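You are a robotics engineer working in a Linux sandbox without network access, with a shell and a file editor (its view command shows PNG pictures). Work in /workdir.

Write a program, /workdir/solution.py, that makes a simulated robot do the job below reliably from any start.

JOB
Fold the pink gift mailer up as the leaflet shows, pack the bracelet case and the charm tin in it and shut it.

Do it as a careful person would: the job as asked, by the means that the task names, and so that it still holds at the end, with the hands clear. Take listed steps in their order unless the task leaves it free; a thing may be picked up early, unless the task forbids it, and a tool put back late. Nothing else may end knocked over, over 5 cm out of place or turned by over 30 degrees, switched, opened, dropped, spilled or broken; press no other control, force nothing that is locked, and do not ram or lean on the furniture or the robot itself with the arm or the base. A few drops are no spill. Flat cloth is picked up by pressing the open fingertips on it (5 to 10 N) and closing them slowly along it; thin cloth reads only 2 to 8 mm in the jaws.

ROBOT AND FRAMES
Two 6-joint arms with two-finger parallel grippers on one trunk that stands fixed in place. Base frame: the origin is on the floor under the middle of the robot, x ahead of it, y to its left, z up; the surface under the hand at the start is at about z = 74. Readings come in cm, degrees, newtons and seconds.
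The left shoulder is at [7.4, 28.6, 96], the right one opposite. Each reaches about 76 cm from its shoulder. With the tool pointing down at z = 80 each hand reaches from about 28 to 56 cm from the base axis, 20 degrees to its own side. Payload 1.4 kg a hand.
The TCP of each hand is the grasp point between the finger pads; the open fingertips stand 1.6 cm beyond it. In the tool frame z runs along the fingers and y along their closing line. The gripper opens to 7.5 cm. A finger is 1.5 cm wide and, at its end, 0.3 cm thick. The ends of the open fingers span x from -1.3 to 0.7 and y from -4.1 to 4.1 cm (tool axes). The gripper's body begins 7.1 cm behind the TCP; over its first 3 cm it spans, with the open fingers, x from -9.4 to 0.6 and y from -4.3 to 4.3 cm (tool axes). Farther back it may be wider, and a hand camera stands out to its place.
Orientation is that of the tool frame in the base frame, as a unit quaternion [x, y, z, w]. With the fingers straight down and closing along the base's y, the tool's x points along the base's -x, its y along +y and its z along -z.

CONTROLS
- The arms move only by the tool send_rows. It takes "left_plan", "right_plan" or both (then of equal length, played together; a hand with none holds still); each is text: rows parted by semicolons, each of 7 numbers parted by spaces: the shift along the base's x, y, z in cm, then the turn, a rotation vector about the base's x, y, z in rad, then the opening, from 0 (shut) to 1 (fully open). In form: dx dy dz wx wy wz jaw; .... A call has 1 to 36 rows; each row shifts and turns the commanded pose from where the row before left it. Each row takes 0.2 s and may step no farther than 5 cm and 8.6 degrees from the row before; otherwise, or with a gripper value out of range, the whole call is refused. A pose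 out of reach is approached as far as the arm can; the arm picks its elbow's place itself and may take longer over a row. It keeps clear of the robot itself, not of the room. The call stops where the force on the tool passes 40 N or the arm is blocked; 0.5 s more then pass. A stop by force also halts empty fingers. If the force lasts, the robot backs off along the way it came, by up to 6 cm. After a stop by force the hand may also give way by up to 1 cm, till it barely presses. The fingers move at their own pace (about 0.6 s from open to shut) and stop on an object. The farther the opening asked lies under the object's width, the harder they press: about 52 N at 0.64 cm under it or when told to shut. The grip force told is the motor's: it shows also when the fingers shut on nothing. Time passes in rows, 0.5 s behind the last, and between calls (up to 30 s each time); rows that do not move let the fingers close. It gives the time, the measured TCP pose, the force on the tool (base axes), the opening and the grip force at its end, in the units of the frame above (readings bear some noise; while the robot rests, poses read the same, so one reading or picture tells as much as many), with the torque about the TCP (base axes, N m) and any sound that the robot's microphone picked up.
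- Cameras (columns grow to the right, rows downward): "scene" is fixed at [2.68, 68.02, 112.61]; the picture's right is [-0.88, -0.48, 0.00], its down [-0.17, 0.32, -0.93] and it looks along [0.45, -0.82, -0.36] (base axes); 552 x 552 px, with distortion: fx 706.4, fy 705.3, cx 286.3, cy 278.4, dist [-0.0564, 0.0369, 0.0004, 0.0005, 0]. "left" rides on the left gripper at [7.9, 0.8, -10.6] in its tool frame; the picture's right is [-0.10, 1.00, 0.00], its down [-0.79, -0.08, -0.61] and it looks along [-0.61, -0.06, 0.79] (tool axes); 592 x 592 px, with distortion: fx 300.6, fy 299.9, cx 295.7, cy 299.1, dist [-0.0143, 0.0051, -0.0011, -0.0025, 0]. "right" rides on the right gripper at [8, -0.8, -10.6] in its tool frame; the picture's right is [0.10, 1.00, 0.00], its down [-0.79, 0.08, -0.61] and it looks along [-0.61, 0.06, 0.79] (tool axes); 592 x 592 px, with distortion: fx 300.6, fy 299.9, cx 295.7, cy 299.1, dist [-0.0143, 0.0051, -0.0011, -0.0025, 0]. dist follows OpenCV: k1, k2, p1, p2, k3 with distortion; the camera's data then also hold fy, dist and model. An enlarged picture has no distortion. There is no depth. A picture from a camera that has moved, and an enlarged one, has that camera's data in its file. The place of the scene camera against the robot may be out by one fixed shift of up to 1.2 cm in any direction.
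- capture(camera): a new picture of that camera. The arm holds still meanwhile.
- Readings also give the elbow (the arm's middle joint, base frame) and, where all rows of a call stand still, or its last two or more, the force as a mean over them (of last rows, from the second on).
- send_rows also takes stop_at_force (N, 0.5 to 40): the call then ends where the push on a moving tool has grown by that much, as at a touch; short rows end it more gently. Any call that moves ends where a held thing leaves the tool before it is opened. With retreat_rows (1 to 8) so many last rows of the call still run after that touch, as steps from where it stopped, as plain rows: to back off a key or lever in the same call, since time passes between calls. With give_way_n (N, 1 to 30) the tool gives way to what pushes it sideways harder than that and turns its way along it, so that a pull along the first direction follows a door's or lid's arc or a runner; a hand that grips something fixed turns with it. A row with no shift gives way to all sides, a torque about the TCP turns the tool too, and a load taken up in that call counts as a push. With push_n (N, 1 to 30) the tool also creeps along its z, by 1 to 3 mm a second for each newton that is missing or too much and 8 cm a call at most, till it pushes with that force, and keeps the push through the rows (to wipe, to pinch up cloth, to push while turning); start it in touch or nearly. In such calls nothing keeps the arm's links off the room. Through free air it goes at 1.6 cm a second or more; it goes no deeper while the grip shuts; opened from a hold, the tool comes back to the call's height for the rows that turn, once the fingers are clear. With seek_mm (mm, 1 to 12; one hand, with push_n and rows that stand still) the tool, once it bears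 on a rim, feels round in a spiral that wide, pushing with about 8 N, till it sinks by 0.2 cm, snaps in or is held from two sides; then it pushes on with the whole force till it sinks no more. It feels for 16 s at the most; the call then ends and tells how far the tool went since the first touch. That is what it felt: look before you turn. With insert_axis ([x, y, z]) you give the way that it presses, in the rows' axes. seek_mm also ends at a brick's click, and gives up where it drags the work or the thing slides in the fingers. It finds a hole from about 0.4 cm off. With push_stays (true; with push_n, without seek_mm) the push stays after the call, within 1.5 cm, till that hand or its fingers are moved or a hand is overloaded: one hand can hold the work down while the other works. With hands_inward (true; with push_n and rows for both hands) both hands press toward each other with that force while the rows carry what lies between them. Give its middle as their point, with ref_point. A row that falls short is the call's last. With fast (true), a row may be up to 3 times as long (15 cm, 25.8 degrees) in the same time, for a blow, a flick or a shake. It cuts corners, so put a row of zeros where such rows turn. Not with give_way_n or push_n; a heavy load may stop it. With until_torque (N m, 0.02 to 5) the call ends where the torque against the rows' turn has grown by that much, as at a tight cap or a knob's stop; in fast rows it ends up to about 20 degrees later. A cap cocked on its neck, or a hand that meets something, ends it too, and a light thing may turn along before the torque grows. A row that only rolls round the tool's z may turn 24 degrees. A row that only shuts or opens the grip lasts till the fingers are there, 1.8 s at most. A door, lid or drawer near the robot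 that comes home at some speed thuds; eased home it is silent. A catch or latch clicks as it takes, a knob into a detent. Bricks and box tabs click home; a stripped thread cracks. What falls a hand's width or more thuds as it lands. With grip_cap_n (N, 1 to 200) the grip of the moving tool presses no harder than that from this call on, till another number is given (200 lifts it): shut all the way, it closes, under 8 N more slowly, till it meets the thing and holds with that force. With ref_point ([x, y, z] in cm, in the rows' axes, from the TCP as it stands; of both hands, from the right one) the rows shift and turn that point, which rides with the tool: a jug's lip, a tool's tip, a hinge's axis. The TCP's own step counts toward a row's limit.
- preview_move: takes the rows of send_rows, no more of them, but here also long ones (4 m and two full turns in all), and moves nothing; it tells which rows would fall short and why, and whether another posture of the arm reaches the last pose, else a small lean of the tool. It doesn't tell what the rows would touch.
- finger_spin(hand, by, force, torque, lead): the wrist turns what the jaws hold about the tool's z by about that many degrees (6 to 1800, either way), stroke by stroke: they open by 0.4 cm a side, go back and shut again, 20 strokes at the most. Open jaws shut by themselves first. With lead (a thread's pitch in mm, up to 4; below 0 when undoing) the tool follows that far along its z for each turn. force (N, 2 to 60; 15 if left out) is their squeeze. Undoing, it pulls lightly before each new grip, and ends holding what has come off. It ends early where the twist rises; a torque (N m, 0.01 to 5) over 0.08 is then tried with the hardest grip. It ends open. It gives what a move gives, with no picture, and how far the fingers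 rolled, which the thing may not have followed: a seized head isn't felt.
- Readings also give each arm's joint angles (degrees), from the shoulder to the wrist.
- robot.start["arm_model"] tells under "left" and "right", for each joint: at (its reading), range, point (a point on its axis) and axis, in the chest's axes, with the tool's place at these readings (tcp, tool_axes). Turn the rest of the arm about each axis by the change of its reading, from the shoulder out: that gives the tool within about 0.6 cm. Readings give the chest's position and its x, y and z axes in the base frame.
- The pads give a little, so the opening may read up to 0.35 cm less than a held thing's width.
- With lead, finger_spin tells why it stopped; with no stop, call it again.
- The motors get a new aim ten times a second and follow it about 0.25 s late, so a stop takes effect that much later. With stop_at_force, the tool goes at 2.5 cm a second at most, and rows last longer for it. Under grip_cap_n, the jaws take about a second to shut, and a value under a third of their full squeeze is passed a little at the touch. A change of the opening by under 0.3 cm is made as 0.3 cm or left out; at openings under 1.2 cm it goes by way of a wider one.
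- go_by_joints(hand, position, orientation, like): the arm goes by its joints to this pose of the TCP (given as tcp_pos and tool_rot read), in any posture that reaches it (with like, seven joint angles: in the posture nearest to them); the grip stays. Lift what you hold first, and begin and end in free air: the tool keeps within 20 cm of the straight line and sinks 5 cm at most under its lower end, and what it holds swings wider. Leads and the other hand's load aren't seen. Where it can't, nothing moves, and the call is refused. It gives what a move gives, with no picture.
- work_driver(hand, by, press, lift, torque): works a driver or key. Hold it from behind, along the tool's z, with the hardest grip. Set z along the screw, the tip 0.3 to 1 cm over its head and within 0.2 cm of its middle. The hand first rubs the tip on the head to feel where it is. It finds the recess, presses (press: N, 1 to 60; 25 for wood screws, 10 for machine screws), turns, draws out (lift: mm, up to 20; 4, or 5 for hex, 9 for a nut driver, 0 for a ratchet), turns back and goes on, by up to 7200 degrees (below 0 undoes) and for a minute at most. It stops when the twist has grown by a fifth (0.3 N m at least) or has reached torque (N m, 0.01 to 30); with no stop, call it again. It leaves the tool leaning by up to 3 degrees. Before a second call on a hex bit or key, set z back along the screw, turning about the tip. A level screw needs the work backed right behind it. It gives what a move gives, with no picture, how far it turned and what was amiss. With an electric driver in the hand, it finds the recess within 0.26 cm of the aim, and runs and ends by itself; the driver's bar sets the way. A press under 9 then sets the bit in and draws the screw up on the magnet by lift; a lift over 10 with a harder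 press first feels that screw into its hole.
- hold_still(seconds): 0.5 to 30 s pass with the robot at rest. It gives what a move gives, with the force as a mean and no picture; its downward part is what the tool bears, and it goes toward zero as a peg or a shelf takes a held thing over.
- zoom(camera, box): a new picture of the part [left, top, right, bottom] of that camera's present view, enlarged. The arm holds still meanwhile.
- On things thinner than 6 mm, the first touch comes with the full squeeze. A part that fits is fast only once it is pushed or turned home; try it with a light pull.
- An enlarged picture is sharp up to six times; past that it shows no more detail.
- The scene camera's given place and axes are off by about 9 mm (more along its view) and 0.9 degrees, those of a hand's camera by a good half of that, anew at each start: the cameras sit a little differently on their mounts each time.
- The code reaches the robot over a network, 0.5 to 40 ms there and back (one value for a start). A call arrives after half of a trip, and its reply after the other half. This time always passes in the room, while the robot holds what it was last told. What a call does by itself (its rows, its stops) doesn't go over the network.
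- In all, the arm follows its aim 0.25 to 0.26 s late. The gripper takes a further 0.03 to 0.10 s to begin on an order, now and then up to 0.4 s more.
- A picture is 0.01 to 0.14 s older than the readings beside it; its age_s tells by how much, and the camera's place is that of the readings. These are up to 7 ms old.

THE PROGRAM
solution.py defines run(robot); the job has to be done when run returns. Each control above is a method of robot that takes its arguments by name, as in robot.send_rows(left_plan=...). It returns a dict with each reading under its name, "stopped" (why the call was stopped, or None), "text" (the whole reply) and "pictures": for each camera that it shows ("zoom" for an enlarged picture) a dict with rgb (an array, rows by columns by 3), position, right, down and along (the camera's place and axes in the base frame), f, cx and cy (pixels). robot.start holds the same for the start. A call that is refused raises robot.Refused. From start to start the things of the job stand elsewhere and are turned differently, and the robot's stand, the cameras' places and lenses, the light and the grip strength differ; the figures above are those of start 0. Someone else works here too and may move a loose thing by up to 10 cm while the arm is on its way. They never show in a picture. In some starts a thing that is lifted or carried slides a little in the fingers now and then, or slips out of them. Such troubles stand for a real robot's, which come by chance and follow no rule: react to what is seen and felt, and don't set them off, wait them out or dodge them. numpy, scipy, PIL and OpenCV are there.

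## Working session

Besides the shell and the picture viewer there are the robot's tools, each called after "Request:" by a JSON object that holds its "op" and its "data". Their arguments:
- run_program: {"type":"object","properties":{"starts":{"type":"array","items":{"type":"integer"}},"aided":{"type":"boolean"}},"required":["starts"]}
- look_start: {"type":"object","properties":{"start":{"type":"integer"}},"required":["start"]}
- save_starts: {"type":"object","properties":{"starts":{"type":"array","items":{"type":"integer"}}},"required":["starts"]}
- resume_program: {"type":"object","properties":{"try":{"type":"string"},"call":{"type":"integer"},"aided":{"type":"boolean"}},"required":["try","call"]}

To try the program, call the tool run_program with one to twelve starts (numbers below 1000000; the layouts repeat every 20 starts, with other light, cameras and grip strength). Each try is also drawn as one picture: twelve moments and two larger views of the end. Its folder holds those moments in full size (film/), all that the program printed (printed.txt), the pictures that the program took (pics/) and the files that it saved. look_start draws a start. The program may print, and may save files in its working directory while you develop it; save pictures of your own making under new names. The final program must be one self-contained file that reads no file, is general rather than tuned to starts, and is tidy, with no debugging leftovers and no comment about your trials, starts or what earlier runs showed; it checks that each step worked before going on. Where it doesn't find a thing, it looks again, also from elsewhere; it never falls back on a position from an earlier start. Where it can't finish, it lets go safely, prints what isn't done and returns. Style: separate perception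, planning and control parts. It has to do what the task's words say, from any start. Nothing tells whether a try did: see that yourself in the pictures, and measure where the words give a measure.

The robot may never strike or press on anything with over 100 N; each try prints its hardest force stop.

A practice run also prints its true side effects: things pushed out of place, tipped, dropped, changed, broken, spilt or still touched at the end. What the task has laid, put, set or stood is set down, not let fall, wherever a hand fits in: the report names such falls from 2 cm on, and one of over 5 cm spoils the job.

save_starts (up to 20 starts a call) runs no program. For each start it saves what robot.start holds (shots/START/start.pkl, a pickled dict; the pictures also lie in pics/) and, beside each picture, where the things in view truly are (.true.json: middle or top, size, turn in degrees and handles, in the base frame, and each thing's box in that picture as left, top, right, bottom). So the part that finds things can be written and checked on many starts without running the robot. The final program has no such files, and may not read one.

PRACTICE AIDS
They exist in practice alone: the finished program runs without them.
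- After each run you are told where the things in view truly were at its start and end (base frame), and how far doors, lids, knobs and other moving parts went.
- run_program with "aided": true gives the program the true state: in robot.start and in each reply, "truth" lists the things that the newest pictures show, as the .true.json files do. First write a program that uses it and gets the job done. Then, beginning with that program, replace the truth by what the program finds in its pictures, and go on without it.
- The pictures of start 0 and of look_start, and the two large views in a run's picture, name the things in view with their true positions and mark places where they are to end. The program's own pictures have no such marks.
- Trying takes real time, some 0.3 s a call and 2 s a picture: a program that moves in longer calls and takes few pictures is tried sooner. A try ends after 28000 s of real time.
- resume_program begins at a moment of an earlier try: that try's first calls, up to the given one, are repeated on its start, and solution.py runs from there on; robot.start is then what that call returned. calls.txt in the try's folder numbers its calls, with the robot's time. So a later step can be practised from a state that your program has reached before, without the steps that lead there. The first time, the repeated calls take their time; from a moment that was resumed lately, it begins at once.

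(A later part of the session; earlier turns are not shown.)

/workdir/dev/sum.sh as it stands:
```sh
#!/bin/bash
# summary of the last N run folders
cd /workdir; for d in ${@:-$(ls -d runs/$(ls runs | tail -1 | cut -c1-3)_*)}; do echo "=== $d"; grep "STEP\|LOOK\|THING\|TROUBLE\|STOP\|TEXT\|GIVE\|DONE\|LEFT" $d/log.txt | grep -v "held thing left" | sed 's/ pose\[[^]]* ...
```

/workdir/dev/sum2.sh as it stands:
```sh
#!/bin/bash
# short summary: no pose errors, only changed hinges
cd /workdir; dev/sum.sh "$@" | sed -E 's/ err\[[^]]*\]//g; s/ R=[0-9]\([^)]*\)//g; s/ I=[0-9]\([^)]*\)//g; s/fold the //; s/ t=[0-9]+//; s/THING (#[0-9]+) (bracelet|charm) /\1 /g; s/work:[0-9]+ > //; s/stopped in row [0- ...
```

Request:
{"op": "run_program", "data": {"starts": [4,11,12,23], "aided": true}}

```text
start 4: the program ran to its end; ended at 1462 s after 846 calls; force stops 0; side effects: none; picture: runs/063_start4/film.png
truly, at the start (base frame, cm): pink gift mailer middle [45.8, 0.4, 74.1], turned 177.0 degrees; bracelet case middle [65.1, -44.0, 74.9], turned 55.0 degrees; pink gift mailer inside top [45.8, 0.2, 74.3], turned 177.0 degrees; charm tin middle [39.6, 29.4, 74.8], turned -91.0 degrees; pink gift mailer right front ear middle [34.8, 11.2, 74.2], turned to 0.0 degrees (shut 90.0, open 0.0); pink gift mailer right side middle [34.3, 1.0, 74.1], turned to 0.0 degrees (shut 90.0, open 0.0); pink gift mailer front wall middle [46.3, 10.9, 74.1], turned to -0.0 degrees (shut 90.0, open 0.0); pink gift mailer wall top middle [46.5, 14.1, 74.2], turned to -0.0 degrees (shut 90.0, open 0.0); pink gift mailer inner wall middle [46.6, 17.2, 74.2], turned to -0.0 degrees (shut 90.0, open 0.0); pink gift mailer right back ear middle [33.8, -9.3, 74.1],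 turned to 0.0 degrees (shut 90.0, open 0.0); pink gift mailer back wall middle [45.3, -10.1, 74.1], turned to -0.0 degrees (shut 90.0, open 0.0); pink gift mailer left front ear middle [57.8, 10.1, 74.2], turned to 0.0 degrees (shut 90.0, open 0.0); pink gift mailer left side middle [57.3, -0.2, 74.1], turned to 0.0 degrees (shut 90.0, open 0.0); pink gift mailer lid flap middle [44.3, -29.6, 74.1], turned to -0.0 degrees (shut 90.0, open 0.0); pink gift mailer right lid wing middle [34.4, -19.9, 74.1], turned to 0.0 degrees (shut 90.0, open 0.0); pink gift mailer left back ear middle [56.8, -10.4, 74.1], turned to 0.0 degrees (shut 90.0, open 0.0)
truly, at the end (base frame, cm): pink gift mailer middle [41.5, 7.6, 74.1], turned 177.0 degrees; pink gift mailer inside top [41.5, 7.5, 74.3], turned 177.0 degrees; charm tin middle [37.8, 8.0, 75.1], turned -104.0 degrees; pink gift mailer wall top middle [41.9, 15.0, 79.9], turned to 79.1 degrees (shut 90.0, open 0.0); pink gift mailer front wall middle [41.9, 15.3, 77.0], turned to 89.6 degrees (shut 90.0, open 0.0); pink gift mailer lid flap middle [41.8, 14.1, 78.4], turned to 90.5 degrees (shut 90.0, open 0.0); pink gift mailer inner wall middle [41.9, 14.6, 77.2], turned to 100.0 degrees (shut 90.0, open 0.0); pink gift mailer left front ear middle [47.6, 14.7, 77.1], turned to 89.6 degrees (shut 90.0, open 0.0); pink gift mailer right lid wing middle [33.6, 7.8, 78.2], turned to 96.8 degrees (shut 90.0, open 0.0); pink gift mailer right side middle [32.8, 8.1, 77.0], turned to 88.8 degrees (shut 90.0, open 0.0); pink gift mailer lid middle [41.5, 6.9, 80.3], turned to 88.6 degrees (shut 90.0, open 0.0); pink gift mailer left lid wing middle [49.4, 6.9, 78.2], turned to 96.6 degrees (shut 90.0, open 0.0); pink gift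 mailer left side middle [50.2, 7.2, 77.0], turned to 88.8 degrees (shut 90.0, open 0.0); pink gift mailer right back ear middle [35.4, 0.6, 77.1], turned to 89.7 degrees (shut 90.0, open 0.0); folding leaflet middle [70.1, 34.0, 87.3], turned 90.0 degrees; pink gift mailer back wall middle [41.1, -0.1, 77.0], turned to 87.6 degrees (shut 90.0, open 0.0)
truly, parts that move: pink gift mailer right front ear turns from 90 (shut) to 0 (open) degrees: 0 at the start, -6.6 to 164.9 on the way, 89.6 at the end; pink gift mailer right side turns from 90 (shut) to 0 (open) degrees: 0 at the start, 0 to 137.8 on the way, 88.8 at the end; pink gift mailer front wall turns from 90 (shut) to 0 (open) degrees: -0 at the start, -0.2 to 90.5 on the way, 89.6 at the end; pink gift mailer wall top turns from 90 (shut) to 0 (open) degrees: -0 at the start, -0 to 84.4 on the way, 79.1 at the end; pink gift mailer inner wall turns from 90 (shut) to 0 (open) degrees: -0 at the start, -0.3 to 121.6 on the way, 100 at the end; pink gift mailer right back ear turns from 90 (shut) to 0 (open) degrees: 0 at the start, -6.6 to 167.2 on the way, 89.7 at the end; pink gift mailer back wall turns from 90 (shut) to 0 (open) degrees: -0 at the start, -1.4 to 90.5 on the way, 87.6 at the end; pink gift mailer left front ear turns from 90 (shut) to 0 (open) degrees: 0 at the start, -6.5 to 146.6 on the way, 89.6 at the end

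start 11: the program ran to its end; ended at 1927 s after 1227 calls; force stops 1, the hardest at 40 N; side effects: none; picture: runs/063_start11/film.png
truly, at the start (base frame, cm): pink gift mailer middle [32.3, -1.7, 74.1], turned 168.0 degrees; bracelet case middle [36.0, -46.5, 74.9], turned 1.0 degrees; pink gift mailer inside top [32.3, -1.9, 74.3], turned 168.0 degrees; charm tin middle [25.7, 30.0, 74.8], turned -16.0 degrees; pink gift mailer left lid wing middle [38.2, -24.3, 74.1], turned to 0.0 degrees (shut 90.0, open 0.0); pink gift mailer lid middle [28.1, -21.8, 74.1], turned to 0.0 degrees (shut 90.0, open 0.0); pink gift mailer left back ear middle [41.5, -14.1, 74.1], turned to 0.0 degrees (shut 90.0, open 0.0); pink gift mailer lid flap middle [26.2, -31.2, 74.1], turned to 0.0 degrees (shut 90.0, open 0.0); pink gift mailer back wall middle [30.2, -12.0, 74.1], turned to -0.0 degrees (shut 90.0, open 0.0); pink gift mailer front wall middle [34.4, 8.6, 74.1], turned to -0.0 degrees (shut 90.0, open 0.0); pink gift mailer wall top middle [35.1, 11.7, 74.1], turned to -0.0 degrees (shut 90.0, open 0.0); pink gift mailer inner wall middle [35.7, 14.8, 74.1], turned to -0.0 degrees (shut 90.0, open 0.0); mailer leaflet middle [59.0, -23.9, 87.3], turned -96.0 degrees; pink gift mailer right front ear middle [23.1, 10.7, 74.1], turned to -0.0 degrees (shut 90.0, open 0.0); pink gift mailer right lid wing middle [17.9, -20.0, 74.1], turned to 0.0 degrees (shut 90.0, open 0.0); pink gift mailer right side middle [21.0, 0.6, 74.1], turned to -0.0 degrees (shut 90.0, open 0.0)
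truly, at the end (base frame, cm): pink gift mailer middle [39.9, 6.8, 74.1], turned -180.0 degrees; pink gift mailer inside top [39.9, 6.6, 74.3], turned -180.0 degrees; pink gift mailer right front ear middle [34.2, 14.1, 77.0], turned to 89.6 degrees (shut 90.0, open 0.0); pink gift mailer wall top middle [39.9, 14.1, 79.9], turned to 85.7 degrees (shut 90.0, open 0.0); pink gift mailer front wall middle [39.9, 14.4, 77.0], turned to 89.5 degrees (shut 90.0, open 0.0); pink gift mailer lid flap middle [39.9, 13.3, 77.8], turned to 88.9 degrees (shut 90.0, open 0.0); pink gift mailer inner wall middle [39.9, 13.7, 77.1], turned to 93.5 degrees (shut 90.0, open 0.0); pink gift mailer left front ear middle [45.7, 14.1, 77.0], turned to 89.6 degrees (shut 90.0, open 0.0); mailer leaflet middle [59.0, -23.9, 87.3], turned -96.0 degrees; pink gift mailer right lid wing middle [32.0, 6.4, 77.9], turned to 96.7 degrees (shut 90.0, open 0.0); pink gift mailer right side middle [31.2, 6.7, 77.0], turned to 89.1 degrees (shut 90.0, open 0.0); pink gift mailer lid middle [39.9, 6.0, 80.0], turned to 90.7 degrees (shut 90.0, open 0.0); folding leaflet middle [60.4, 23.9, 87.3], turned 91.0 degrees; pink gift mailer left lid wing middle [48.1, 6.4, 77.9], turned to 91.1 degrees (shut 90.0, open 0.0); pink gift mailer left side middle [48.6, 6.8, 77.0], turned to 89.1 degrees (shut 90.0, open 0.0); pink gift mailer right back ear middle [34.2, -0.6, 77.0], turned to 89.5 degrees (shut 90.0, open 0.0)
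truly, parts that move: pink gift mailer left lid wing turns from 90 (shut) to 0 (open) degrees: 0 at the start, 0 to 163.4 on the way, 91.1 at the end; pink gift mailer lid turns from 90 (shut) to 0 (open) degrees: 0 at the start, -0.8 to 90.7 on the way, 90.7 at the end; pink gift mailer left back ear turns from 90 (shut) to 0 (open) degrees: 0 at the start, -7.9 to 166.1 on the way, 89.7 at the end; pink gift mailer lid flap turns from 90 (shut) to 0 (open) degrees: 0 at the start, 0 to 115.1 on the way, 88.9 at the end; pink gift mailer back wall turns from 90 (shut) to 0 (open) degrees: -0 at the start, -2.1 to 90.5 on the way, 87.7 at the end; pink gift mailer front wall turns from 90 (shut) to 0 (open) degrees: -0 at the start, -0.2 to 90.8 on the way, 89.5 at the end; pink gift mailer wall top turns from 90 (shut) to 0 (open) degrees: -0 at the start, -0 to 90.2 on the way, 85.7 at the end; pink gift mailer inner wall turns from 90 (shut) to 0 (open) degrees: -0 at the start, -1 to 120.9 on the way, 93.5 at the end
Backing off: a move was cut short: stopped in row 3 (left hand): the force on the tool passed its limit at 40 N (the readings are from after the stop); the commanded pose is now the measured one.

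start 12: the program ran to its end; ended at 1385 s after 764 calls; force stops 0; side effects: none; picture: runs/063_start12/film.png
truly, at the start (base frame, cm): pink gift mailer middle [45.3, 4.5, 74.1], turned 160.0 degrees; bracelet case middle [61.5, -47.0, 74.9], turned 59.0 degrees; pink gift mailer inside top [45.2, 4.3, 74.3], turned 160.0 degrees; charm tin middle [42.8, 44.7, 74.8], turned 98.0 degrees; pink gift mailer right side middle [34.4, 8.4, 74.1], turned to -0.0 degrees (shut 90.0, open 0.0); pink gift mailer right front ear middle [37.9, 18.0, 74.1], turned to -0.0 degrees (shut 90.0, open 0.0); pink gift mailer right back ear middle [31.0, -1.3, 74.1], turned to 0.0 degrees (shut 90.0, open 0.0); pink gift mailer front wall middle [48.8, 14.4, 74.1], turned to -0.0 degrees (shut 90.0, open 0.0); pink gift mailer wall top middle [49.9, 17.4, 74.1], turned to -0.0 degrees (shut 90.0, open 0.0); pink gift mailer inner wall middle [50.9, 20.4, 74.1], turned to -0.0 degrees (shut 90.0, open 0.0); pink gift mailer back wall middle [41.8, -5.4, 74.1], turned to -0.0 degrees (shut 90.0, open 0.0); pink gift mailer lid flap middle [35.2, -23.8, 74.1], turned to 0.0 degrees (shut 90.0, open 0.0); pink gift mailer right lid wing middle [28.5, -11.7, 74.1], turned to 0.0 degrees (shut 90.0, open 0.0); pink gift mailer left side middle [56.1, 0.6, 74.1], turned to -0.0 degrees (shut 90.0, open 0.0); pink gift mailer left front ear middle [59.6, 10.3, 74.1], turned to -0.0 degrees (shut 90.0, open 0.0); pink gift mailer lid middle [38.4, -14.8, 74.1], turned to -0.0 degrees (shut 90.0, open 0.0)
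truly, at the end (base frame, cm): pink gift mailer middle [42.8, 7.4, 74.1], turned 180.0 degrees; pink gift mailer inside top [42.8, 7.3, 74.3], turned 180.0 degrees; pink gift mailer wall top middle [42.8, 14.8, 79.9], turned to 78.8 degrees (shut 90.0, open 0.0); pink gift mailer front wall middle [42.8, 15.1, 77.0], turned to 89.6 degrees (shut 90.0, open 0.0); pink gift mailer lid flap middle [42.8, 13.9, 78.2], turned to 90.0 degrees (shut 90.0, open 0.0); pink gift mailer inner wall middle [42.8, 14.4, 77.2], turned to 100.4 degrees (shut 90.0, open 0.0); pink gift mailer left front ear middle [48.6, 14.7, 77.1], turned to 89.6 degrees (shut 90.0, open 0.0); pink gift mailer right lid wing middle [34.7, 7.2, 78.0], turned to 95.0 degrees (shut 90.0, open 0.0); pink gift mailer right side middle [34.1, 7.5, 77.0], turned to 88.9 degrees (shut 90.0, open 0.0); pink gift mailer lid middle [42.8, 6.7, 80.2], turned to 89.4 degrees (shut 90.0, open 0.0); pink gift mailer left lid wing middle [50.8, 7.1, 78.0], turned to 93.9 degrees (shut 90.0, open 0.0); pink gift mailer left side middle [51.5, 7.4, 77.0], turned to 88.9 degrees (shut 90.0, open 0.0); pink gift mailer right back ear middle [36.9, 0.2, 77.1], turned to 91.0 degrees (shut 90.0, open 0.0); pink gift mailer back wall middle [42.7, -0.3, 77.0], turned to 87.7 degrees (shut 90.0, open 0.0); pink gift mailer left back ear middle [48.5, 0.1, 77.1], turned to 90.6 degrees (shut 90.0, open 0.0)
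truly, parts that move: pink gift mailer right side turns from 90 (shut) to 0 (open) degrees: -0 at the start, -0.1 to 137.7 on the way, 88.9 at the end; pink gift mailer right front ear turns from 90 (shut) to 0 (open) degrees: -0 at the start, -6 to 167.2 on the way, 89.6 at the end; pink gift mailer right back ear turns from 90 (shut) to 0 (open) degrees: 0 at the start, -6 to 166.7 on the way, 91 at the end; pink gift mailer front wall turns from 90 (shut) to 0 (open) degrees: -0 at the start, -0.2 to 90.5 on the way, 89.6 at the end; pink gift mailer wall top turns from 90 (shut) to 0 (open) degrees: -0 at the start, -0 to 84.5 on the way, 78.8 at the end; pink gift mailer inner wall turns from 90 (shut) to 0 (open) degrees: -0 at the start, -0.9 to 122.5 on the way, 100.4 at the end; pink gift mailer back wall turns from 90 (shut) to 0 (open) degrees: -0 at the start, -2.2 to 90.5 on the way, 87.7 at the end; pink gift mailer lid flap turns from 90 (shut) to 0 (open) degrees: 0 at the start, 0 to 113.5 on the way, 90 at the end

start 23: the program ran to its end; ended at 1025 s after 599 calls; force stops 3, the hardest at 40 N; side effects: none; picture: runs/063_start23/film.png
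truly, at the start (base frame, cm): pink gift mailer middle [31.2, 3.2, 74.1], turned -170.0 degrees; bracelet case middle [27.3, -44.3, 74.9], turned -169.0 degrees; pink gift mailer inside top [31.2, 3.0, 74.3], turned -170.0 degrees; charm tin middle [39.5, 42.3, 74.8], turned -172.0 degrees; pink gift mailer lid middle [34.8, -17.0, 74.1], turned to 0.0 degrees (shut 90.0, open 0.0); pink gift mailer back wall middle [33.0, -7.2, 74.1], turned to -0.0 degrees (shut 90.0, open 0.0); pink gift mailer right lid wing middle [24.6, -19.2, 74.1], turned to 0.0 degrees (shut 90.0, open 0.0); pink gift mailer right back ear middle [21.7, -9.0, 74.1], turned to 0.0 degrees (shut 90.0, open 0.0); pink gift mailer lid flap middle [36.5, -26.4, 74.1], turned to 0.0 degrees (shut 90.0, open 0.0); pink gift mailer left lid wing middle [45.1, -15.5, 74.1], turned to 0.0 degrees (shut 90.0, open 0.0); pink gift mailer left back ear middle [44.3, -4.9, 74.1], turned to 0.0 degrees (shut 90.0, open 0.0); pink gift mailer right side middle [19.8, 1.1, 74.1], turned to -0.0 degrees (shut 90.0, open 0.0); pink gift mailer left side middle [42.5, 5.2, 74.1], turned to -0.0 degrees (shut 90.0, open 0.0); pink gift mailer front wall middle [29.3, 13.5, 74.1], turned to -0.0 degrees (shut 90.0, open 0.0); mailer leaflet middle [63.1, -12.4, 87.3], turned -106.0 degrees; pink gift mailer right front ear middle [18.0, 11.2, 74.1], turned to -0.0 degrees (shut 90.0, open 0.0)
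truly, at the end (base frame, cm): pink gift mailer middle [27.5, 31.6, 74.1], turned 163.0 degrees; bracelet case middle [27.3, -44.3, 74.9], turned -169.0 degrees; charm tin middle [39.5, 42.3, 74.8], turned -172.0 degrees; pink gift mailer inner wall middle [30.2, 40.2, 80.6], turned to 70.9 degrees (shut 90.0, open 0.0); pink gift mailer wall top middle [30.9, 42.5, 78.9], turned to 28.9 degrees (shut 90.0, open 0.0); pink gift mailer right front ear middle [23.8, 40.6, 77.4], turned to 87.4 degrees (shut 90.0, open 0.0); pink gift mailer front wall middle [30.3, 40.7, 76.4], turned to 50.3 degrees (shut 90.0, open 0.0); pink gift mailer left front ear middle [35.6, 37.1, 77.4], turned to 85.2 degrees (shut 90.0, open 0.0); pink gift mailer right side middle [18.9, 34.3, 77.0], turned to 81.8 degrees (shut 90.0, open 0.0); pink gift mailer left side middle [36.1, 29.0, 77.0], turned to 82.6 degrees (shut 90.0, open 0.0); pink gift mailer left back ear middle [31.2, 22.8, 77.4], turned to 90.2 degrees (shut 90.0, open 0.0); pink gift mailer right back ear middle [19.1, 25.7, 77.4], turned to 74.5 degrees (shut 90.0, open 0.0); pink gift mailer back wall middle [24.4, 21.6, 74.2], turned to 0.2 degrees (shut 90.0, open 0.0); pink gift mailer lid middle [21.4, 12.0, 74.2], turned to -0.3 degrees (shut 90.0, open 0.0); folding leaflet middle [60.1, 34.0, 87.3], turned 90.0 degrees; pink gift mailer right lid wing middle [11.4, 14.8, 74.2], turned to 1.3 degrees (shut 90.0, open 0.0)
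truly, parts that move: pink gift mailer lid turns from 90 (shut) to 0 (open) degrees: 0 at the start, -0.4 to 4.6 on the way, -0.3 at the end; pink gift mailer back wall turns from 90 (shut) to 0 (open) degrees: -0 at the start, -0.2 to 6.6 on the way, 0.2 at the end; pink gift mailer right lid wing turns from 90 (shut) to 0 (open) degrees: 0 at the start, 0 to 2 on the way, 1.3 at the end; pink gift mailer right back ear turns from 90 (shut) to 0 (open) degrees: 0 at the start, -5.5 to 164.4 on the way, 74.5 at the end; pink gift mailer lid flap turns from 90 (shut) to 0 (open) degrees: 0 at the start, 0 to 0.5 on the way, 0.5 at the end; pink gift mailer left lid wing turns from 90 (shut) to 0 (open) degrees: 0 at the start, 0 to 0.4 on the way, 0.4 at the end; pink gift mailer left back ear turns from 90 (shut) to 0 (open) degrees: 0 at the start, -9.7 to 169.6 on the way, 90.2 at the end; pink gift mailer right side turns from 90 (shut) to 0 (open) degrees: -0 at the start, -0.1 to 137.4 on the way, 81.8 at the end
Backing off: a move was cut short: stopped in row 7 (left hand): the force on the tool passed its limit at 40 N (the readings are from after the stop); the commanded pose is now the measured one.
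Backing off: a move was cut short: stopped in row 7 (left hand): the force on the tool passed its limit at 40 N (the readings are from after the stop); the commanded pose is now the measured one.
Backing off: a move was cut short: stopped in row 2 (right hand): the force on the tool passed its limit at 40 N (the readings are from after the stop); the commanded pose is now the measured one.
Could not roll the front wall: the mailer is not where it was seen.
Could not find the mailer again: the left hand cannot reach its place.
```

```bash
cd /workdir; W=330 dev/sum2.sh
```

```text
=== runs/063_start11

#0 find the blank [40. 0. 0.] |#24 case [35.8 -46.4] -1 |#24 tin [25.6 30. ] 16
#24 lay out the blank [32.1 -1.8 -11.9] |#26 tin [25.9 29.9] 16 |#43 tin [25.8 34.7] 16 | |#106
#130 lift the inner wall [29.7 6. -2.2] |#153 I=10(-2.1)
#153 far side [29.8 6. -2.2] |#176 fS=10 |#205 fS=81
#205 near side [28. 5.3 0.5] | |#282 | STOP 300 (left hand):  40 N [-4.1, 2.8, 2.8] [-0.2, -0.1, -0.9] |TROUBLE #300 stopped in row 3 (left hand): the force on the tool passed its limit at 40 N (the readin checked:151 > fold_side:86 > lift_edge:286 > press_along:270 > move:196 > play:189 |#310 nS=14(-2.0) |#341 nS=80
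#341 far side [39.4 10.9 -6.3] | |#408 | |#463 fS=82
#463 near front ear [29.4 6.2 -1.1] |#465 tin [25.4 34.8] 16 |#480 tin [25.3 37.7] 16 | |#547 |#568 nS=81 nFE=88
#568 near back ear [36.4 11.5 -0.3] |#588 nS=81 nBE=92
#588 far front ear [36.6 11.7 0.1] |#622 nFE=88(+2.8) |#655 nFE=88(+4.6) |#675 fS=83 fFE=85
#675 far back ear [31.4 6.3 -0.8] |#694 fS=83 fBE=94
#694 roll the front wall [31.3 6. -0.6] |#732 fFE=67(+20.2) |#764 fFE=67(+20.2) | TEXT 792 heard: click, click |#808 R=90(-2.9) I=90(+2.8) fBE=93 nBE=91
#808 far wing [36.6 11.9 -0.5] |#843 R=89(-2.8) I=90(+2.7) |#868 R=89(-2.7) I=90(+2.7?) fW=14(-2.2) |#898 R=89(-2.8) fW=95
#898 near wing [29.9 7.2 -4.8] |#939 R=89(-2.6) |#972 I=90(+2.6) |#1004 I=90(+2.6) nBE=90(+2.8) |#1029 I=90(+2.5?) nW=15 |#1060 nW=97
#1060 flap [38.9 6.5 -0.8] |#1085 Fl=14 |#1118 Fl=66
#1118 pack the bracelet case [38.9 7.1 -0.9] |#1120 case [36. -46.] 1 |#1123 case [35.9 -46. ] 0 | |#1148 case [42.1 7.2] 1
#1148 pack the charm tin [38.9 7.1 -1.1] |#1151 tin [25.6 37.8] 16 |#1154 tin [25.6 37.9] 16 | |#1177 tin [35.3 6.9] 69
#1177 shut the lid [38.9 7. -0.9] |#1193 B=0(+11.2?) L=-1 Fl=66 |#1226 SHUT True B=88 L=91 Fl=89 fW=91 nW=97 |DONE #1226 t=1923 |LEFT None
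=== runs/063_start12

#0 find the blank [40. 0. 0.] |#21 case [61. -46.5] 0 |#21 tin [41.3 44.5] 82
#21 lay out the blank [43.8 4.5 -19.3] | |#85 |#116
#142 lift the inner wall [39.4 9. -2.1] |#165 I=10(-2.1)
#165 far side [39.4 8.8 -2.1] |#188 fS=14(+2.2) |#216 fS=81
#216 near side [37.4 8.2 1.6] | |#273 nS=10(+4.0) |#305 nS=82
#305 near front ear [38.4 6.5 0.4] |#326 nS=82 nFE=87
#326 near back ear [38.7 6.4 -0.4] |#347 nS=82 nBE=95
#347 far front ear [39.1 6.7 0.4] |#366 fS=81 fFE=86
#366 far back ear [38.9 6.7 0.4] |#387 fS=81 fBE=89
#387 roll the front wall [38.8 6.6 0.4] | TEXT 415 heard: click, click |#431 fBE=89 nBE=94
#431 far back ear [39.2 6.9 -0.3] |#453 R=83(+4.0) I=96(-3.8) fBE=93
#453 far wing [39.5 6.9 -0.6] |#475 R=83(+4.0) I=96(-3.9?) fW=0
#475 far wing [39.7 6.9 -0.3] |#499 R=83(+4.1) I=96(-3.9?) fW=16 |#530 R=82(+4.2) I=97(-4.1?) fW=94(+13.6)
#530 near wing [40.1 6.8 -0.4] |#555 R=82(+4.3) I=97(-4.1?) fW=94(+14.7) nW=16(-9.1) |#585 R=82(+4.3) I=97(-4.2?) fW=94(+14.3) nW=95
#585 flap [39.8 7.1 -0.4] |#610 R=82(+4.4) I=97(-4.3) Fl=16 fW=94(+15.0) |#641 R=82(+4.4) I=97(-4.3) Fl=65 fW=94(+15.0)
#641 pack the bracelet case [39.8 7.4 -0.8] |#643 case [60.6 -46.8] 2
#658 pack the bracelet case [39.8 7.4 -0.8] |#661 case [45.3 -44.5] 1 |#664 case [45.2 -44.3] -0 |#686 R=82(+4.4) I=97(-4.4) fW=94(+15.0?) |#688 case [42.4 7. ] 1
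#688 pack the charm tin [39.9 7.5 -1.1] |#691 tin [40.7 44.9] 82 |#694 tin [40.9 45. ] 82 |#711 R=82(+4.5) I=97(-4.3) fW=94(+15.2) |#713 tin [35.5 7.3] -74
#713 shut the lid [39.7 7.3 -0.9] |#729 R=81(+5.4) I=99(-6.3) B=0(+11.1?) L=-1(-3.0) Fl=66 fW=94(+15.7?) |#763 SHUT True B=88 L=89 Fl=90 fW=94 nW=95 |DONE #763 t=1381 |LEFT None
=== runs/063_start23

#0 find the blank [40. 0. 0.] |#21 case [28. -44.1] 0 |#21 tin [39.8 42.2] -8
#21 lay out the blank [31.4 3.3 10.5] |#53
#73 lift the inner wall [29. 5.5 1.9] |#93 I=10(+2.8)
#93 far side [29.2 5.4 1.9] |#115 fS=16 |#146 I=10(+3.0) fS=82
#146 near side [27.8 4.7 3.8] | |#214 | STOP 228 (left hand):  40 N [1.7, -4.1, 11.4] [0.3, -0.2, 0.9] |TROUBLE #228 stopped in row 7 (left hand): the force on the tool passed its limit at 40 N (the readin checked:151 > fold_side:86 > lift_edge:273 > squeeze:259 > press_along:270 > move:196 > play:189 |#239 nS=1
#239 near side [40.2 11.7 0.8] | STOP 254 (left hand):  40 N [1.4, -4.0, 13.9] [0.9, -0.1, -0.1] |TROUBLE #254 stopped in row 7 (left hand): the force on the tool passed its limit at 40 N (the readin checked:151 > fold_side:86 > lift_edge:273 > squeeze:259 > press_along:270 > move:196 > play:189 |#264 nS=1
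#264 near side [40.1 11.6 0.3] |#288 nS=16(+2.3) |#320 nS=81
#320 near front ear [40.1 11.5 -1. ] | |#373 nS=82 nFE=88
#373 near back ear [38.6 9.5 -1.5] |#393 nS=82 nBE=93
#393 far front ear [38.9 9.9 -0.5] |#428 nFE=87(+3.0) |#459 nFE=87(+4.1) |#479 fS=82 fFE=85
#479 far back ear [32.1 6.5 -1.3] |#500 fS=83 fBE=91
#500 roll the front wall [32. 6.2 -1.4] | | STOP 560 (right hand):  40 N (the reading [-0.9, 0.5, 2.6] [-4.3, -5.7, 5.0] |TROUBLE #560 stopped in row 2 (right hand): the force on the tool passed its limit at 40 N (the readi checked:151 > fold_front:114 > roll_front:392 > move:196 > play:189 |#574 FAILED F=84(-32.3) R=35(-35.4) I
#580 find the mailer again [34.9 6.1 -1.2] |#599 F=50(+9.4) R=29(-15.0) I=71(-3.1) fS=83 fFE=85(-7.8) fBE=90 nS=82 nFE=87(+3.6) nBE=74 |TROUBLE #599 the hand cannot reach its place find_mailer:227 > look:175 > picture_from:158 > swing:232
=== runs/063_start4

#0 find the blank [40. 0. 0.] |#21 case [65.4 -43.4] 2 |#21 tin [39.2 29.6] -89
#21 lay out the blank [45.6 0.6 -2.6] |#23 tin [39.2 29.5] -89 |#36 tin [39.5 35.4] -89 | |#100
#126 lift the inner wall [39.2 5.6 -2.6] |#148 I=11
#148 far side [39.1 5.5 -2.8] |#170 fS=10 |#202 fS=82
#202 near side [37.1 4.9 0.5] | |#263 nS=11(+3.6) |#295 nS=81
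#295 near front ear [40.2 5.6 -1.5] |#316 nS=82 nFE=89
#316 near back ear [40.9 5.3 -2.7] |#336 nS=82 nBE=96
#336 far front ear [41.6 5.6 -2. ] |#355 fS=82 fFE=83
#355 far back ear [42. 5.5 -2.5] |#376 fS=82 fBE=88
#376 roll the front wall [42.3 5.5 -2.5] | TEXT 404 heard: click, click |#420 fBE=88 nBE=95
#420 far back ear [42.5 5.7 -2.5] | |#477 R=82(+4.3) I=97(-3.9) fBE=93
#477 far wing [39.6 6.5 -1.8] |#511 R=82(+4.2) I=97(-3.9) |#536 R=82(+4.3) I=97(-3.9?) fW=16 |#567 R=82(+4.4) I=97(-4.1?) fW=97
#567 near wing [37.2 6.1 -1.1] |#601 R=82(+4.4) I=97(-4.0) |#627 R=82(+4.5) I=97(-4.1?) nW=17 |#660 R=82(+4.5) I=97(-4.2?) nW=97
#660 flap [38.9 6.2 -0.8] |#685 R=82(+4.6) I=97(-4.3) Fl=14 |#718 R=82(+4.6) I=97(-4.3) Fl=66
#718 pack the bracelet case [39.9 7.3 -2.8] |#720 case [64.8 -43.4] 1
#736 pack the bracelet case [39.9 7.3 -2.8] |#739 case [48.7 -43.4] 0 |#742 case [48.7 -43.6] 1 |#765 R=82(+4.7) I=97(-4.4) |#767 case [42.9 7.3] 1
#767 pack the charm tin [39.9 7.3 -3. ] |#770 tin [39. 35.5] -89 |#773 tin [39.1 35.5] -89 |#793 R=82(+4.6) I=97(-4.3) |#795 tin [36.2 7.5] -75
#795 shut the lid [39.9 7.1 -2.9] |#811 R=81(+5.4) I=99(-6.0) B=-0(+10.8?) L=-1 Fl=67 |#845 SHUT True B=88 L=89 Fl=90 fW=97 nW=97 |DONE #845 t=1458 |LEFT None
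```

```bash
cd /workdir; awk '/#214 /,/STEP #264/' runs/063_start23/log.txt | cut -c1-210 | grep -v "swing\|come_over\|rise\|park\|picture_from" | head -40; echo; awk '/STEP #500/,/LOOK #599/' runs/063_start23/log.txt | cut -c1-250 | tail -n +30 | grep -v "picture_from\|park"
```

```text
LOOK #214 left ok pose[40.3 11.7  1.6] err[0.6 0.2 0.6]
  #216 lift_edge:265  r-2.0/-2.7 l[-8. 4.6 2. ] lag[-0.3 0.6 0.3] F[0. 0. 2.] | 
  #217 lift_edge:266  r-2.0/-2.0 l[-7.8 4.4 1.3] lag[-0. 0.4 0.2] F[0. 0. 2.] | 
  #218 lift_edge:266  r-2.0/-2.0 l[-7.7 4.3 1. ] lag[0. 0.3 0.2] F[-2. 2. 2.] | 
  #219 lift_edge:266  r-2.0/-1.8 l[-7.7 4.2 0.7] lag[0. 0.2 0.2] F[-1. -0. 3.] | 
  #220 lift_edge:266  r-2.0/-2.0 l[-7.7 4.3 0.4] lag[0. 0.3 0.2] F[-0. 0. 5.] | 
  #221 lift_edge:266  r-2.0/-1.8 l[-7.7 4.4 0.4] lag[0.1 0.4 0.5] F[-4. 1. 13.] | 
  #222 lift_edge:266  r-2.0/-2.1 l[-7.9 4.5 0.2] lag[-0.1 0.5 -0.4] F[-2. -1. 24.] | 
  #223 lift_edge:266  r-2.0/-2.3 l[-8. 4.5 0.1] lag[-0.2 0.5 -0.3] F[-1. 0. 27.] | 
  #224 squeeze:259  l[-7.7 4.5 0.1] lag[0.1 0.5 -0.3] F[-1. -1. 27.] w5.59 g0 | 
  #225 squeeze:259  l[-7.8 4.5 0.1] lag[-0. 0.5 -0.3] F[0. 0. 27.] w5.67 g0 | 
  #226 squeeze:259  l[-8.2 4.5 0.1] lag[-0.4 0.5 -0.3] F[3. -1. 28.] w5.94 g9 | 
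  #227 squeeze:259  l[-8.5 4.6 -0. ] lag[-0.7 0.6 -0.4] F[-0. -1. 28.] w6.51 g14 | 
  STOP 228 stopped in row 7 (left hand): the force on the tool passed its limit at 40 N (the readings [1.7, -4.1, 11.4] [0.3, -0.2, 0.9]
  #228 squeeze:259  l[-11.5 4.4 0.2] lag[0. 0. 0.] F[-0. -1. 28.] w6.48 g4 | nS=1
TROUBLE #228 a move was cut short: stopped in row 7 (left hand): the force on the tool passed its limit at 40 N (the readin checked:151 > fold_side:86 > lift_edge:273 > squeeze:259 > press_along:270 > move:196 
  #229 back_off:138  l[-11.3 4.4 0.3] lag[0.2 0. 0.1] F[1. -2. 11.] | 
  #230 back_off:139  l[-11.7 4.4 3.8] lag[0. 0.1 -0.4] F[1. -0. -3.] | 
LOOK #239 left ok pose[40.2 11.7  0.8] err[ 0.5  0.2 -0.2] nS=1(+0.8)
STEP #239 fold the near side  t=397 [40.2 11.7  0.8]
  #241 lift_edge:265  r-2.0/-2.4 l[-8. 4.3 2. ] lag[-0.2 0.3 0.3] F[0. 0. 2.] | 
  #242 lift_edge:266  r-2.0/-1.9 l[-7.7 4.1 1.4] lag[0. 0.1 0.3] F[-0. 1. 2.] | 
  #243 lift_edge:266  r-2.0/-1.8 l[-7.7 4. 1.1] lag[0. 0. 0.3] F[-0. 1. 3.] | 
  #244 lift_edge:266  r-2.0/-1.8 l[-7.7 4. 0.7] lag[0. 0. 0.2] F[0. -1. 3.] | 
  #245 lift_edge:266  r-2.0/-1.9 l[-7.8 4.1 0.4] lag[-0. 0.1 0.2] F[-0. 0. 3.] | 
  #246 lift_edge:266  r-2.0/-1.8 l[-7.7 4.2 0.4] lag[0. 0.2 0.5] F[-0. -0. 10.] | 
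  #247 lift_edge:266  r-2.0/-2.1 l[-7.9 4.3 0.2] lag[-0.2 0.3 -0.4] F[-0. 0. 23.] | 
  #248 lift_edge:266  r-2.0/-2.1 l[-7.9 4.3 0.1] lag[-0.2 0.3 -0.2] F[-2. -0. 24.] | 
  #249 lift_edge:266  r-2.0/-2.5 l[-8.1 4.4 0. ] lag[-0.4 0.4 -0.2] F[0. -1. 27.] | 
  #250 squeeze:259  l[-7.8 4.3 0. ] lag[-0. 0.3 -0.2] F[-1. -1. 28.] w5.59 g0 | 
  #251 squeeze:259  l[-7.9 4.3 0. ] lag[-0.2 0.3 -0.2] F[1. -1. 28.] w5.67 g4 | nS=0
  #252 squeeze:259  l[-8.4 4.4 -0.1] lag[-0.6 0.4 -0.4] F[1. 0. 29.] w6.26 g8 | 
  #253 squeeze:259  l[-8.5 4.4 -0. ] lag[-0.7 0.4 -0.3] F[1. -1. 29.] w6.56 g16 | 
  STOP 254 stopped in row 7 (left hand): the force on the tool passed its limit at 40 N (the readings [1.4, -4.0, 13.9] [0.9, -0.1, -0.1]
  #254 squeeze:259  l[-11.6 4.2 0.2] lag[0. 0. -0.] F[0. -1. 29.] w6.70 g2 box 39.4 11.4 74.1 y1 t0 | nS=1
TROUBLE #254 a move was cut short: stopped in row 7 (left hand): the force on the tool passed its limit at 40 N (the readin checked:151 > fold_side:86 > lift_edge:273 > squeeze:259 > press_along:270 > move:196 
  #255 back_off:138  l[-11.3 4.2 0.3] lag[0.3 -0. 0.1] F[1. -0. 14.] box 39.6 11.4 74.2 y0 t0 | 
  #256 back_off:139  l[-11.8 4.4 3.7] lag[-0. 0.2 -0.5] F[1. 1. -4.] | 
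LOOK #264 left ok pose[40.1 11.6  0.3] err[0.5 0.2 0.3] nS=1(-0.2)
STEP #264 fold the near side  t=446 [40.1 11.6  0.3]

  #529 slide_mailer:143  l[9.1 3.5 1.1] lag[0.2 0.1 -0.2] F[1. -1. -4.] r[-1.4 -26.1 1.2] lag[0.5 -0. -0.1] F[-0. 2. -4.] | 
  #530 slide_mailer:143  l[9. 3.5 4.1] lag[0.1 0.1 -0.2] F[0. -1. -3.] r[-1.5 -26.1 4.3] lag[0.4 -0. -0. ] F[0. 1. -4.] | 
  #531 rise:102  l[5.4 3.3 9. ] lag[0.4 -0.2 -0.2] F[1. 0. -3.] | 
  #532 rise:102  r[-5.7 -25.6 12.2] lag[0.8 0.2 -0. ] F[1. -0. -2.] | 
LOOK #537 left ok pose[34.9  6.1 -1.2] err[0.3 0.2 0.8]
  #538 come_over:107  l[-0. 21.7 9.3] lag[-0. 0.2 -0. ] F[0. -2. 2.] | 
  #539 come_over:107  r[-9.2 -2.2 9.4] lag[0.1 -0.4 0.1] F[-0. -1. 2.] w4.00 g0 | 
  #540 roll_front:376  r[-9.3 -2.2 1.7] lag[0. -0.4 0.1] F[-0. 0. 3.] w4.00 g0 | 
  #541 roll_front:377  r[-8.4 -1.8 1.5] lag[0.3 0. 0.2] F[-2. -3. 2.] w0.22 g55 box 35.1 6.0 74.2 y-2 t0 | nS=90
  #542 roll_front:378  r[-8.6 -2.2 1.1] lag[0.1 -0.4 -0.2] F[-1. -2. 26.] w0.22 g36 | 
  #543 roll_front:380  l[-0.5 21.5 2.3] lag[-0.5 0. 0.3] F[-1. -1. 2.] | 
  #544 roll_front:381  l[-0.4 18.6 1.2] lag[-0.4 0.6 -0.4] F[3. 7. -4.] | R=3 I=15
  #545 roll_front:382  l[-0.3 9. 9.2] lag[-0.3 0.4 -0.4] F[5. 3. -3.] w3.00 g0 | F=74 R=7 I=19 fS=82 fFE=86 nFE=89
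  #546 roll_front:384  l[-0.2 6.3 9.1] lag[-0.2 0.1 -0.3] F[2. 3. -0.] w3.27 g0 | F=90 fFE=91 nFE=90
  #547 roll_front:384  l[-0.3 5. 8.8] lag[-0.3 0. 0.2] F[1. 2. 5.] w4.94 g1 | R=17 I=30 fFE=92
  #548 roll_front:384  l[-0.3 4.1 7.7] lag[-0.3 -0.2 0.3] F[-4. 1. 7.] w5.59 g1 | R=36 fFE=94
  #549 roll_front:389  l[-0.1 4.1 6.8] lag[-0.1 -0.3 0.3] F[-0. -1. 6.] w5.32 g2 | R=50 I=31 fFE=96
  #550 roll_front:389  l[-0.2 4. 5.8] lag[-0.2 -0.3 0.3] F[-0. 0. 4.] w5.05 g2 | R=45 I=53 fFE=96
  #551 roll_front:389  l[-0.2 4.1 4.7] lag[-0.2 -0.2 0.5] F[-4. 2. 9.] w4.78 g2 | R=39 I=80 fS=83 fFE=93
  #552 roll_front:389  l[-0.2 4.1 3.8] lag[-0.2 -0.5 0.7] F[-4. 1. 9.] w4.02 g2 | I=91
  STOP 553 stopped in row 3 (left hand): the held thing left the tool; the commanded pose is now the  [-1.0, 0.4, 1.8] [0.1, 0.2, 7.1]
  #554 roll_front:389  l[-0.2 5.4 2.9] lag[-0.2 -0.2 0.3] F[-2. -3. 6.] w3.02 g2 | F=89 R=42 I=108 fS=86 fFE=90
  STOP 555 stopped in row 2 (left hand): the held thing left the tool; the commanded pose is now the  [0.1, -0.4, 0.9] [-1.6, -4.7, 16.5]
  #556 roll_front:389  l[-0.2 6. 2.6] lag[-0.2 -0.2 0.2] F[-0. -3. 3.] w2.19 g2 | R=46 I=114 fS=87
  STOP 557 stopped in row 4 (left hand): the held thing left the tool; the commanded pose is now the  [-0.7, 1.2, 0.5] [-0.5, -2.5, 16.2]
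  #558 roll_front:390  l[-0.1 7.2 2.4] lag[-0.1 -0.1 0.1] F[-3. 2. 4.] w1.38 g4 | F=90 R=49 I=122
  #559 roll_front:391  l[-0.2 7.4 2.2] lag[-0.2 0.1 0.4] F[-2. 2. 11.] w0.84 g38 | R=58
  STOP 560 stopped in row 2 (right hand): the force on the tool passed its limit at 40 N (the reading [-0.9, 0.5, 2.6] [-4.3, -5.7, 5.0]
  #560 roll_front:392  r[-8.9 -1.8 0.5] lag[0. -0. -0.] F[-4. -6. 5.] w1.94 g0 | I=121 fS=88
TROUBLE #560 a move was cut short: stopped in row 2 (right hand): the force on the tool passed its limit at 40 N (the readi checked:151 > fold_front:114 > roll_front:392 > move:196 > play:189
  #561 back_off:138  l[-0.1 7.2 2.3] lag[0. -0.2 -0. ] F[-1. -0. 2.] w2.13 g1 box 35.1 6.3 74.1 y-2 t0 | F=90 R=48 I=114 nS=88
  #562 back_off:139  l[-0.2 7.2 5.9] lag[-0.1 -0.2 -0.4] F[1. -1. -6.] w2.16 g3 box 35.4 6.2 76.0 y-4 t13 | R=41 I=110 B=3 L=1 nW=2
  #563 back_off:138  r[-9. -1.6 0.6] lag[-0. 0.3 0.1] F[-3. -3. 6.] w2.86 g0 box 35.5 6.3 76.0 y-3 t12 | fS=87 nS=87
  #564 back_off:139  r[-8.6 -3.7 3.7] lag[0.3 0.1 -0.2] F[2. 5. -2.] w2.89 g0 box 34.9 6.8 75.3 y0 t6 | I=107 L=2
  #565 rise:102  l[0.1 7.2 12.7] lag[0.3 -0.2 -0.5] F[2. -1. -4.] w2.19 g2 box 35.8 7.7 80.2 y-2 t19 | F=87 R=37 I=98 B=7 L=5 nBE=75
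  #567 rise:102  r[-8.5 -3.7 13. ] lag[0.4 0.1 -0.2] F[-0. 0. -3.] w2.89 g0 box 35.3 7.7 80.1 y0 t16 | I=95 B=4
  #569 rise:102  l[0.4 6.9 15.9] lag[0.4 -0.2 -0.3] F[1. -1. -3.] w2.19 g3 box 35.2 8.0 82.8 y-1 t20 | F=86 R=36 I=92 L=4 nFE=89
LOOK #574 right FAILED pose[34.9  6.1 -1.2] err[  7.3 -27.1  16.8] F=84(-32.3) R=35(-35.4) I=89(-79.3) L=3(-4.3) fS=86(-3.5) fBE=90(+1.2) nS=86(-6.0) nBE=74(+18.3)
LOOK #578 right FAILED pose[34.9  6.1 -1.2] err[  7.3 -27.1  16.8] F=84(-32.2) R=35(-35.3) I=89(-79.1) L=3(-4.3) fS=86(-3.5) fBE=90(+1.2) nS=86(-6.0) nBE=74(+18.3)
TROUBLE #578 the mailer is not where it was seen work:221 > fold_front:112 > checked:155 > look:184
STEP #580 find the mailer again  t=986 [34.9  6.1 -1.2]
LOOK #599 left ok pose[ 27.8  31.8 -17.2] err[ 0.3  0.2 -0.2] F=50(+9.4) R=29(-15.0) I=71(-3.1) fS=83(-0.1) fFE=85(-7.8) fBE=90(+0.5) nS=82(+1.5) nFE=87(+3.6) nBE=74(+1.0)
```

```bash
cd /workdir; grep -A30 -m1 "press_tabs" runs/063_start4/log.txt | cut -c1-200 | head -18; echo; grep -A30 -m1 "press_tabs" runs/063_start11/log.txt | cut -c1-200 | head -20; awk '/#290 /,/#301 /' runs/063_start11/log.txt | cut -c1-200
```

```text
  #398 press_tabs:402  r[-5.3 1.6 10.8] lag[-0. -0.3 -0.2] F[-1. 0. 3.] box 43.1 5.2 74.2 y-4 t1 | 
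  #399 press_tabs:403  r[-6.1 7.7 8. ] lag[-0.6 -0.2 0. ] F[-4. -4. 2.] | 
  #400 press_tabs:404  r[-5.7 7.7 6.6] lag[-0.2 -0.2 0.1] F[-5. -5. 4.] | 
  #401 press_tabs:406  r[-5.8 7.5 6. ] lag[-0.3 -0.4 -0.2] F[-2. -2. 17.] | R=61 I=119 B=-1
  #402 press_tabs:407  l[0.1 7.4 2.3] lag[0.1 0.1 0.3] F[1. -0. 3.] w1.30 g2 box 43.1 5.2 74.3 y-3 t1 | R=67 I=108 nS=88
  #403 press_tabs:410  l[0.1 7.4 2.2] lag[0.1 0.1 0.2] F[-7. 3. 3.] w0.92 g6 | R=69 I=111
  TEXT 404 heard: click, click
  #404 press_tabs:411  l[0.1 7.6 1.3] lag[0.1 0.3 -0.3] F[-0. -0. 13.] w0.94 g8 box 43.2 5.3 74.2 y-3 t0 | R=81 I=100 fS=89
  #405 press_tabs:406  r[-6. 7. 5.4] lag[-0.5 -0.9 -0.8] F[1. -0. 20.] | 
  #406 press_tabs:407  l[0.3 7.5 1.6] lag[0.3 0.2 -0.4] F[7. -3. -3.] w1.31 g0 | F=90 I=98 B=-0
  #407 press_tabs:410  l[0.3 7.6 1.6] lag[0.3 0.3 -0.4] F[-6. 2. -0.] w0.88 g30 | R=82
  #408 press_tabs:411  l[0.3 7.6 1.3] lag[0.3 0.3 -0.3] F[-6. 2. 15.] w0.88 g31 | 
  #409 press_tabs:406  r[-6. 6.8 4.9] lag[-0.5 -1.1 -1.3] F[1. 3. 21.] | 
  #410 press_tabs:407  l[0.2 7.6 1.7] lag[0.2 0.3 -0.3] F[4. -1. -3.] w1.28 g0 | F=90 R=84 I=95 fFE=91
  #411 press_tabs:412  r[-4.5 -0.1 10.9] lag[0.7 0. -0.1] F[4. 3. -3.] | F=90 fFE=90
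  #412 fold_front:116  l[0.2 7.6 1.7] lag[0.2 0.3 -0.3] F[1. -0. -3.] w2.48 g0 | 
  #413 let_go:127  l[0.1 7.6 1.8] lag[0.1 0.3 -0.2] F[0. -0. -3.] w5.98 g0 | 
  #414 rise:102  l[0.5 7.5 8.9] lag[0.5 0.2 -0.4] F[1. -0. -3.] w5.98 g0 | 

  #786 press_tabs:402  r[-5.9 1.4 10.6] lag[-0.4 -0.5 -0.4] F[3. 5. -2.] | I=119
  #787 press_tabs:403  r[-6.1 7.5 8.1] lag[-0.6 -0.4 0.1] F[-4. -4. 3.] | 
  #788 press_tabs:404  r[-6.1 7.6 6.7] lag[-0.6 -0.3 0.2] F[-1. -1. 5.] | 
  #789 press_tabs:406  r[-6.1 7.3 6. ] lag[-0.6 -0.6 -0.2] F[-3. -5. 20.] | R=62 I=118 B=-1
  #790 press_tabs:407  l[-0.2 7.3 2.1] lag[-0.2 0. 0.1] F[-2. 1. 1.] w1.30 g2 box 36.8 11.2 74.4 y0 t2 | R=68 I=107 nS=88
  #791 press_tabs:410  l[-0.2 7.5 2.1] lag[-0.2 0.2 0.1] F[-0. 1. 1.] w0.96 g6 | R=69 I=110
  TEXT 792 heard: click, click
  #792 press_tabs:411  l[-0.1 7.5 1.2] lag[-0.1 0.2 -0.4] F[-0. 1. 10.] w0.96 g6 box 36.8 11.2 74.2 y0 t1 | R=81 I=99 fS=89
  #793 press_tabs:406  r[-6.3 6.8 5.1] lag[-0.8 -1.1 -1.1] F[-2. -3. 22.] box 36.8 11.2 74.3 y0 t2 | F=90
  #794 press_tabs:407  l[0. 7.4 1.7] lag[0. 0.1 -0.3] F[0. 0. -3.] w1.33 g0 box 36.8 11.3 74.3 y0 t1 | I=98
  #795 press_tabs:410  l[0.1 7.5 1.8] lag[0.1 0.2 -0.2] F[4. -1. -0.] w0.91 g28 | R=83
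  #796 press_tabs:411  l[-0. 7.5 1.5] lag[-0. 0.2 -0.1] F[-2. 2. 20.] w0.88 g28 | 
  #797 press_tabs:406  r[-6.3 6.7 4.6] lag[-0.8 -1.2 -1.6] F[-3. -6. 32.] | R=84 I=96
  #798 press_tabs:407  l[0.1 7.5 1.6] lag[0.1 0.2 -0.4] F[3. -1. -3.] w1.30 g0 | R=90 I=90 nS=89
  #799 press_tabs:412  r[-5.3 -0.1 10.9] lag[0.2 0. -0.1] F[2. 3. -2.] box 36.9 11.5 74.2 y-1 t0 | B=-0
  #800 fold_front:116  l[0.1 7.5 1.7] lag[0.1 0.2 -0.3] F[-2. 1. -1.] w2.50 g0 | 
  #801 let_go:127  l[-0.1 7.6 1.7] lag[-0.1 0.3 -0.3] F[0. 0. -2.] w6.01 g0 | 
  #802 rise:102  l[0.6 7.3 9. ] lag[0.6 0. -0.4] F[-0. 0. -2.] w6.01 g0 | 
  #803 rise:102  l[0.5 7.3 11.5] lag[0.5 0. -0.4] F[1. 1. -2.] w6.01 g0 | 
  #804 park:115  l[-7. 26.8 17.9] lag[0.4 0.3 -0.1] F[5. 1. 0.] w6.01 g0 | 
  #290 lift_edge:266  r-2.0/-2.0 l[-7.8 4.5 0.2] lag[-0. 0.5 0.6] F[-5. 1. 15.] | 
  #291 lift_edge:266  r-2.0/-2.7 l[-8.1 4.7 0. ] lag[-0.4 0.7 -0.4] F[1. -2. 21.] | 
  #292 lift_edge:266  r-2.0/-3.2 l[-8.2 4.7 -0.1] lag[-0.4 0.7 -0.2] F[-1. 0. 28.] | 
  #293 squeeze:259  l[-7.8 4.6 -0. ] lag[-0.1 0.6 -0.1] F[-0. -1. 26.] w5.59 g0 box 39.0 11.1 74.1 y-5 t0 | 
  #294 squeeze:259  l[-7.9 4.6 -0.1] lag[-0.2 0.6 -0.1] F[1. 0. 27.] w5.59 g1 | 
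  #295 squeeze:259  l[-8.3 4.7 -0.3] lag[-0.6 0.7 -0.3] F[1. 0. 28.] w5.88 g8 | 
  #296 squeeze:259  l[-8.6 4.7 -0.2] lag[-0.8 0.7 -0.2] F[0. 0. 28.] w6.37 g13 | 
  #297 squeeze:259  l[-8.7 4.8 -0.3] lag[-0.9 0.8 -0.3] F[-1. 0. 30.] w6.37 g9 box 38.8 11.1 74.1 y-5 t0 | nS=1
  #298 lift_edge:286  r-7.5/-8.8 l[-8.3 4.6 -0. ] lag[-0.5 0.6 -0.1] F[-2. -3. 28.] w6.32 g13 | nS=13
  #299 lift_edge:286  r-18.4/-18.8 l[-8. 4.4 -0. ] lag[-0.2 0.4 -0.1] F[-0. -2. 28.] w6.24 g10 | nS=26
  STOP 300 stopped in row 3 (left hand): the force on the tool passed its limit at 40 N (the readings [-4.1, 2.8, 2.8] [-0.2, -0.1, -0.9]
  #300 lift_edge:286  r-30.4/-30.4 l[-11. 4.4 1.6] lag[0. -0. 0.] F[-4. 2. 3.] w5.36 g0 box 39.0 11.0 74.1 y-5 t0 | nS=14
TROUBLE #300 a move was cut short: stopped in row 3 (left hand): the force on the tool passed its limit at 40 N (the readin checked:151 > fold_side:86 > lift_edge:286 > press_along:270 > move:196 > pl
  #301 back_off:138  l[-11.5 4.6 1.9] lag[-0.5 0.2 0.3] F[-5. 2. 5.] w6.63 g0 | 
```

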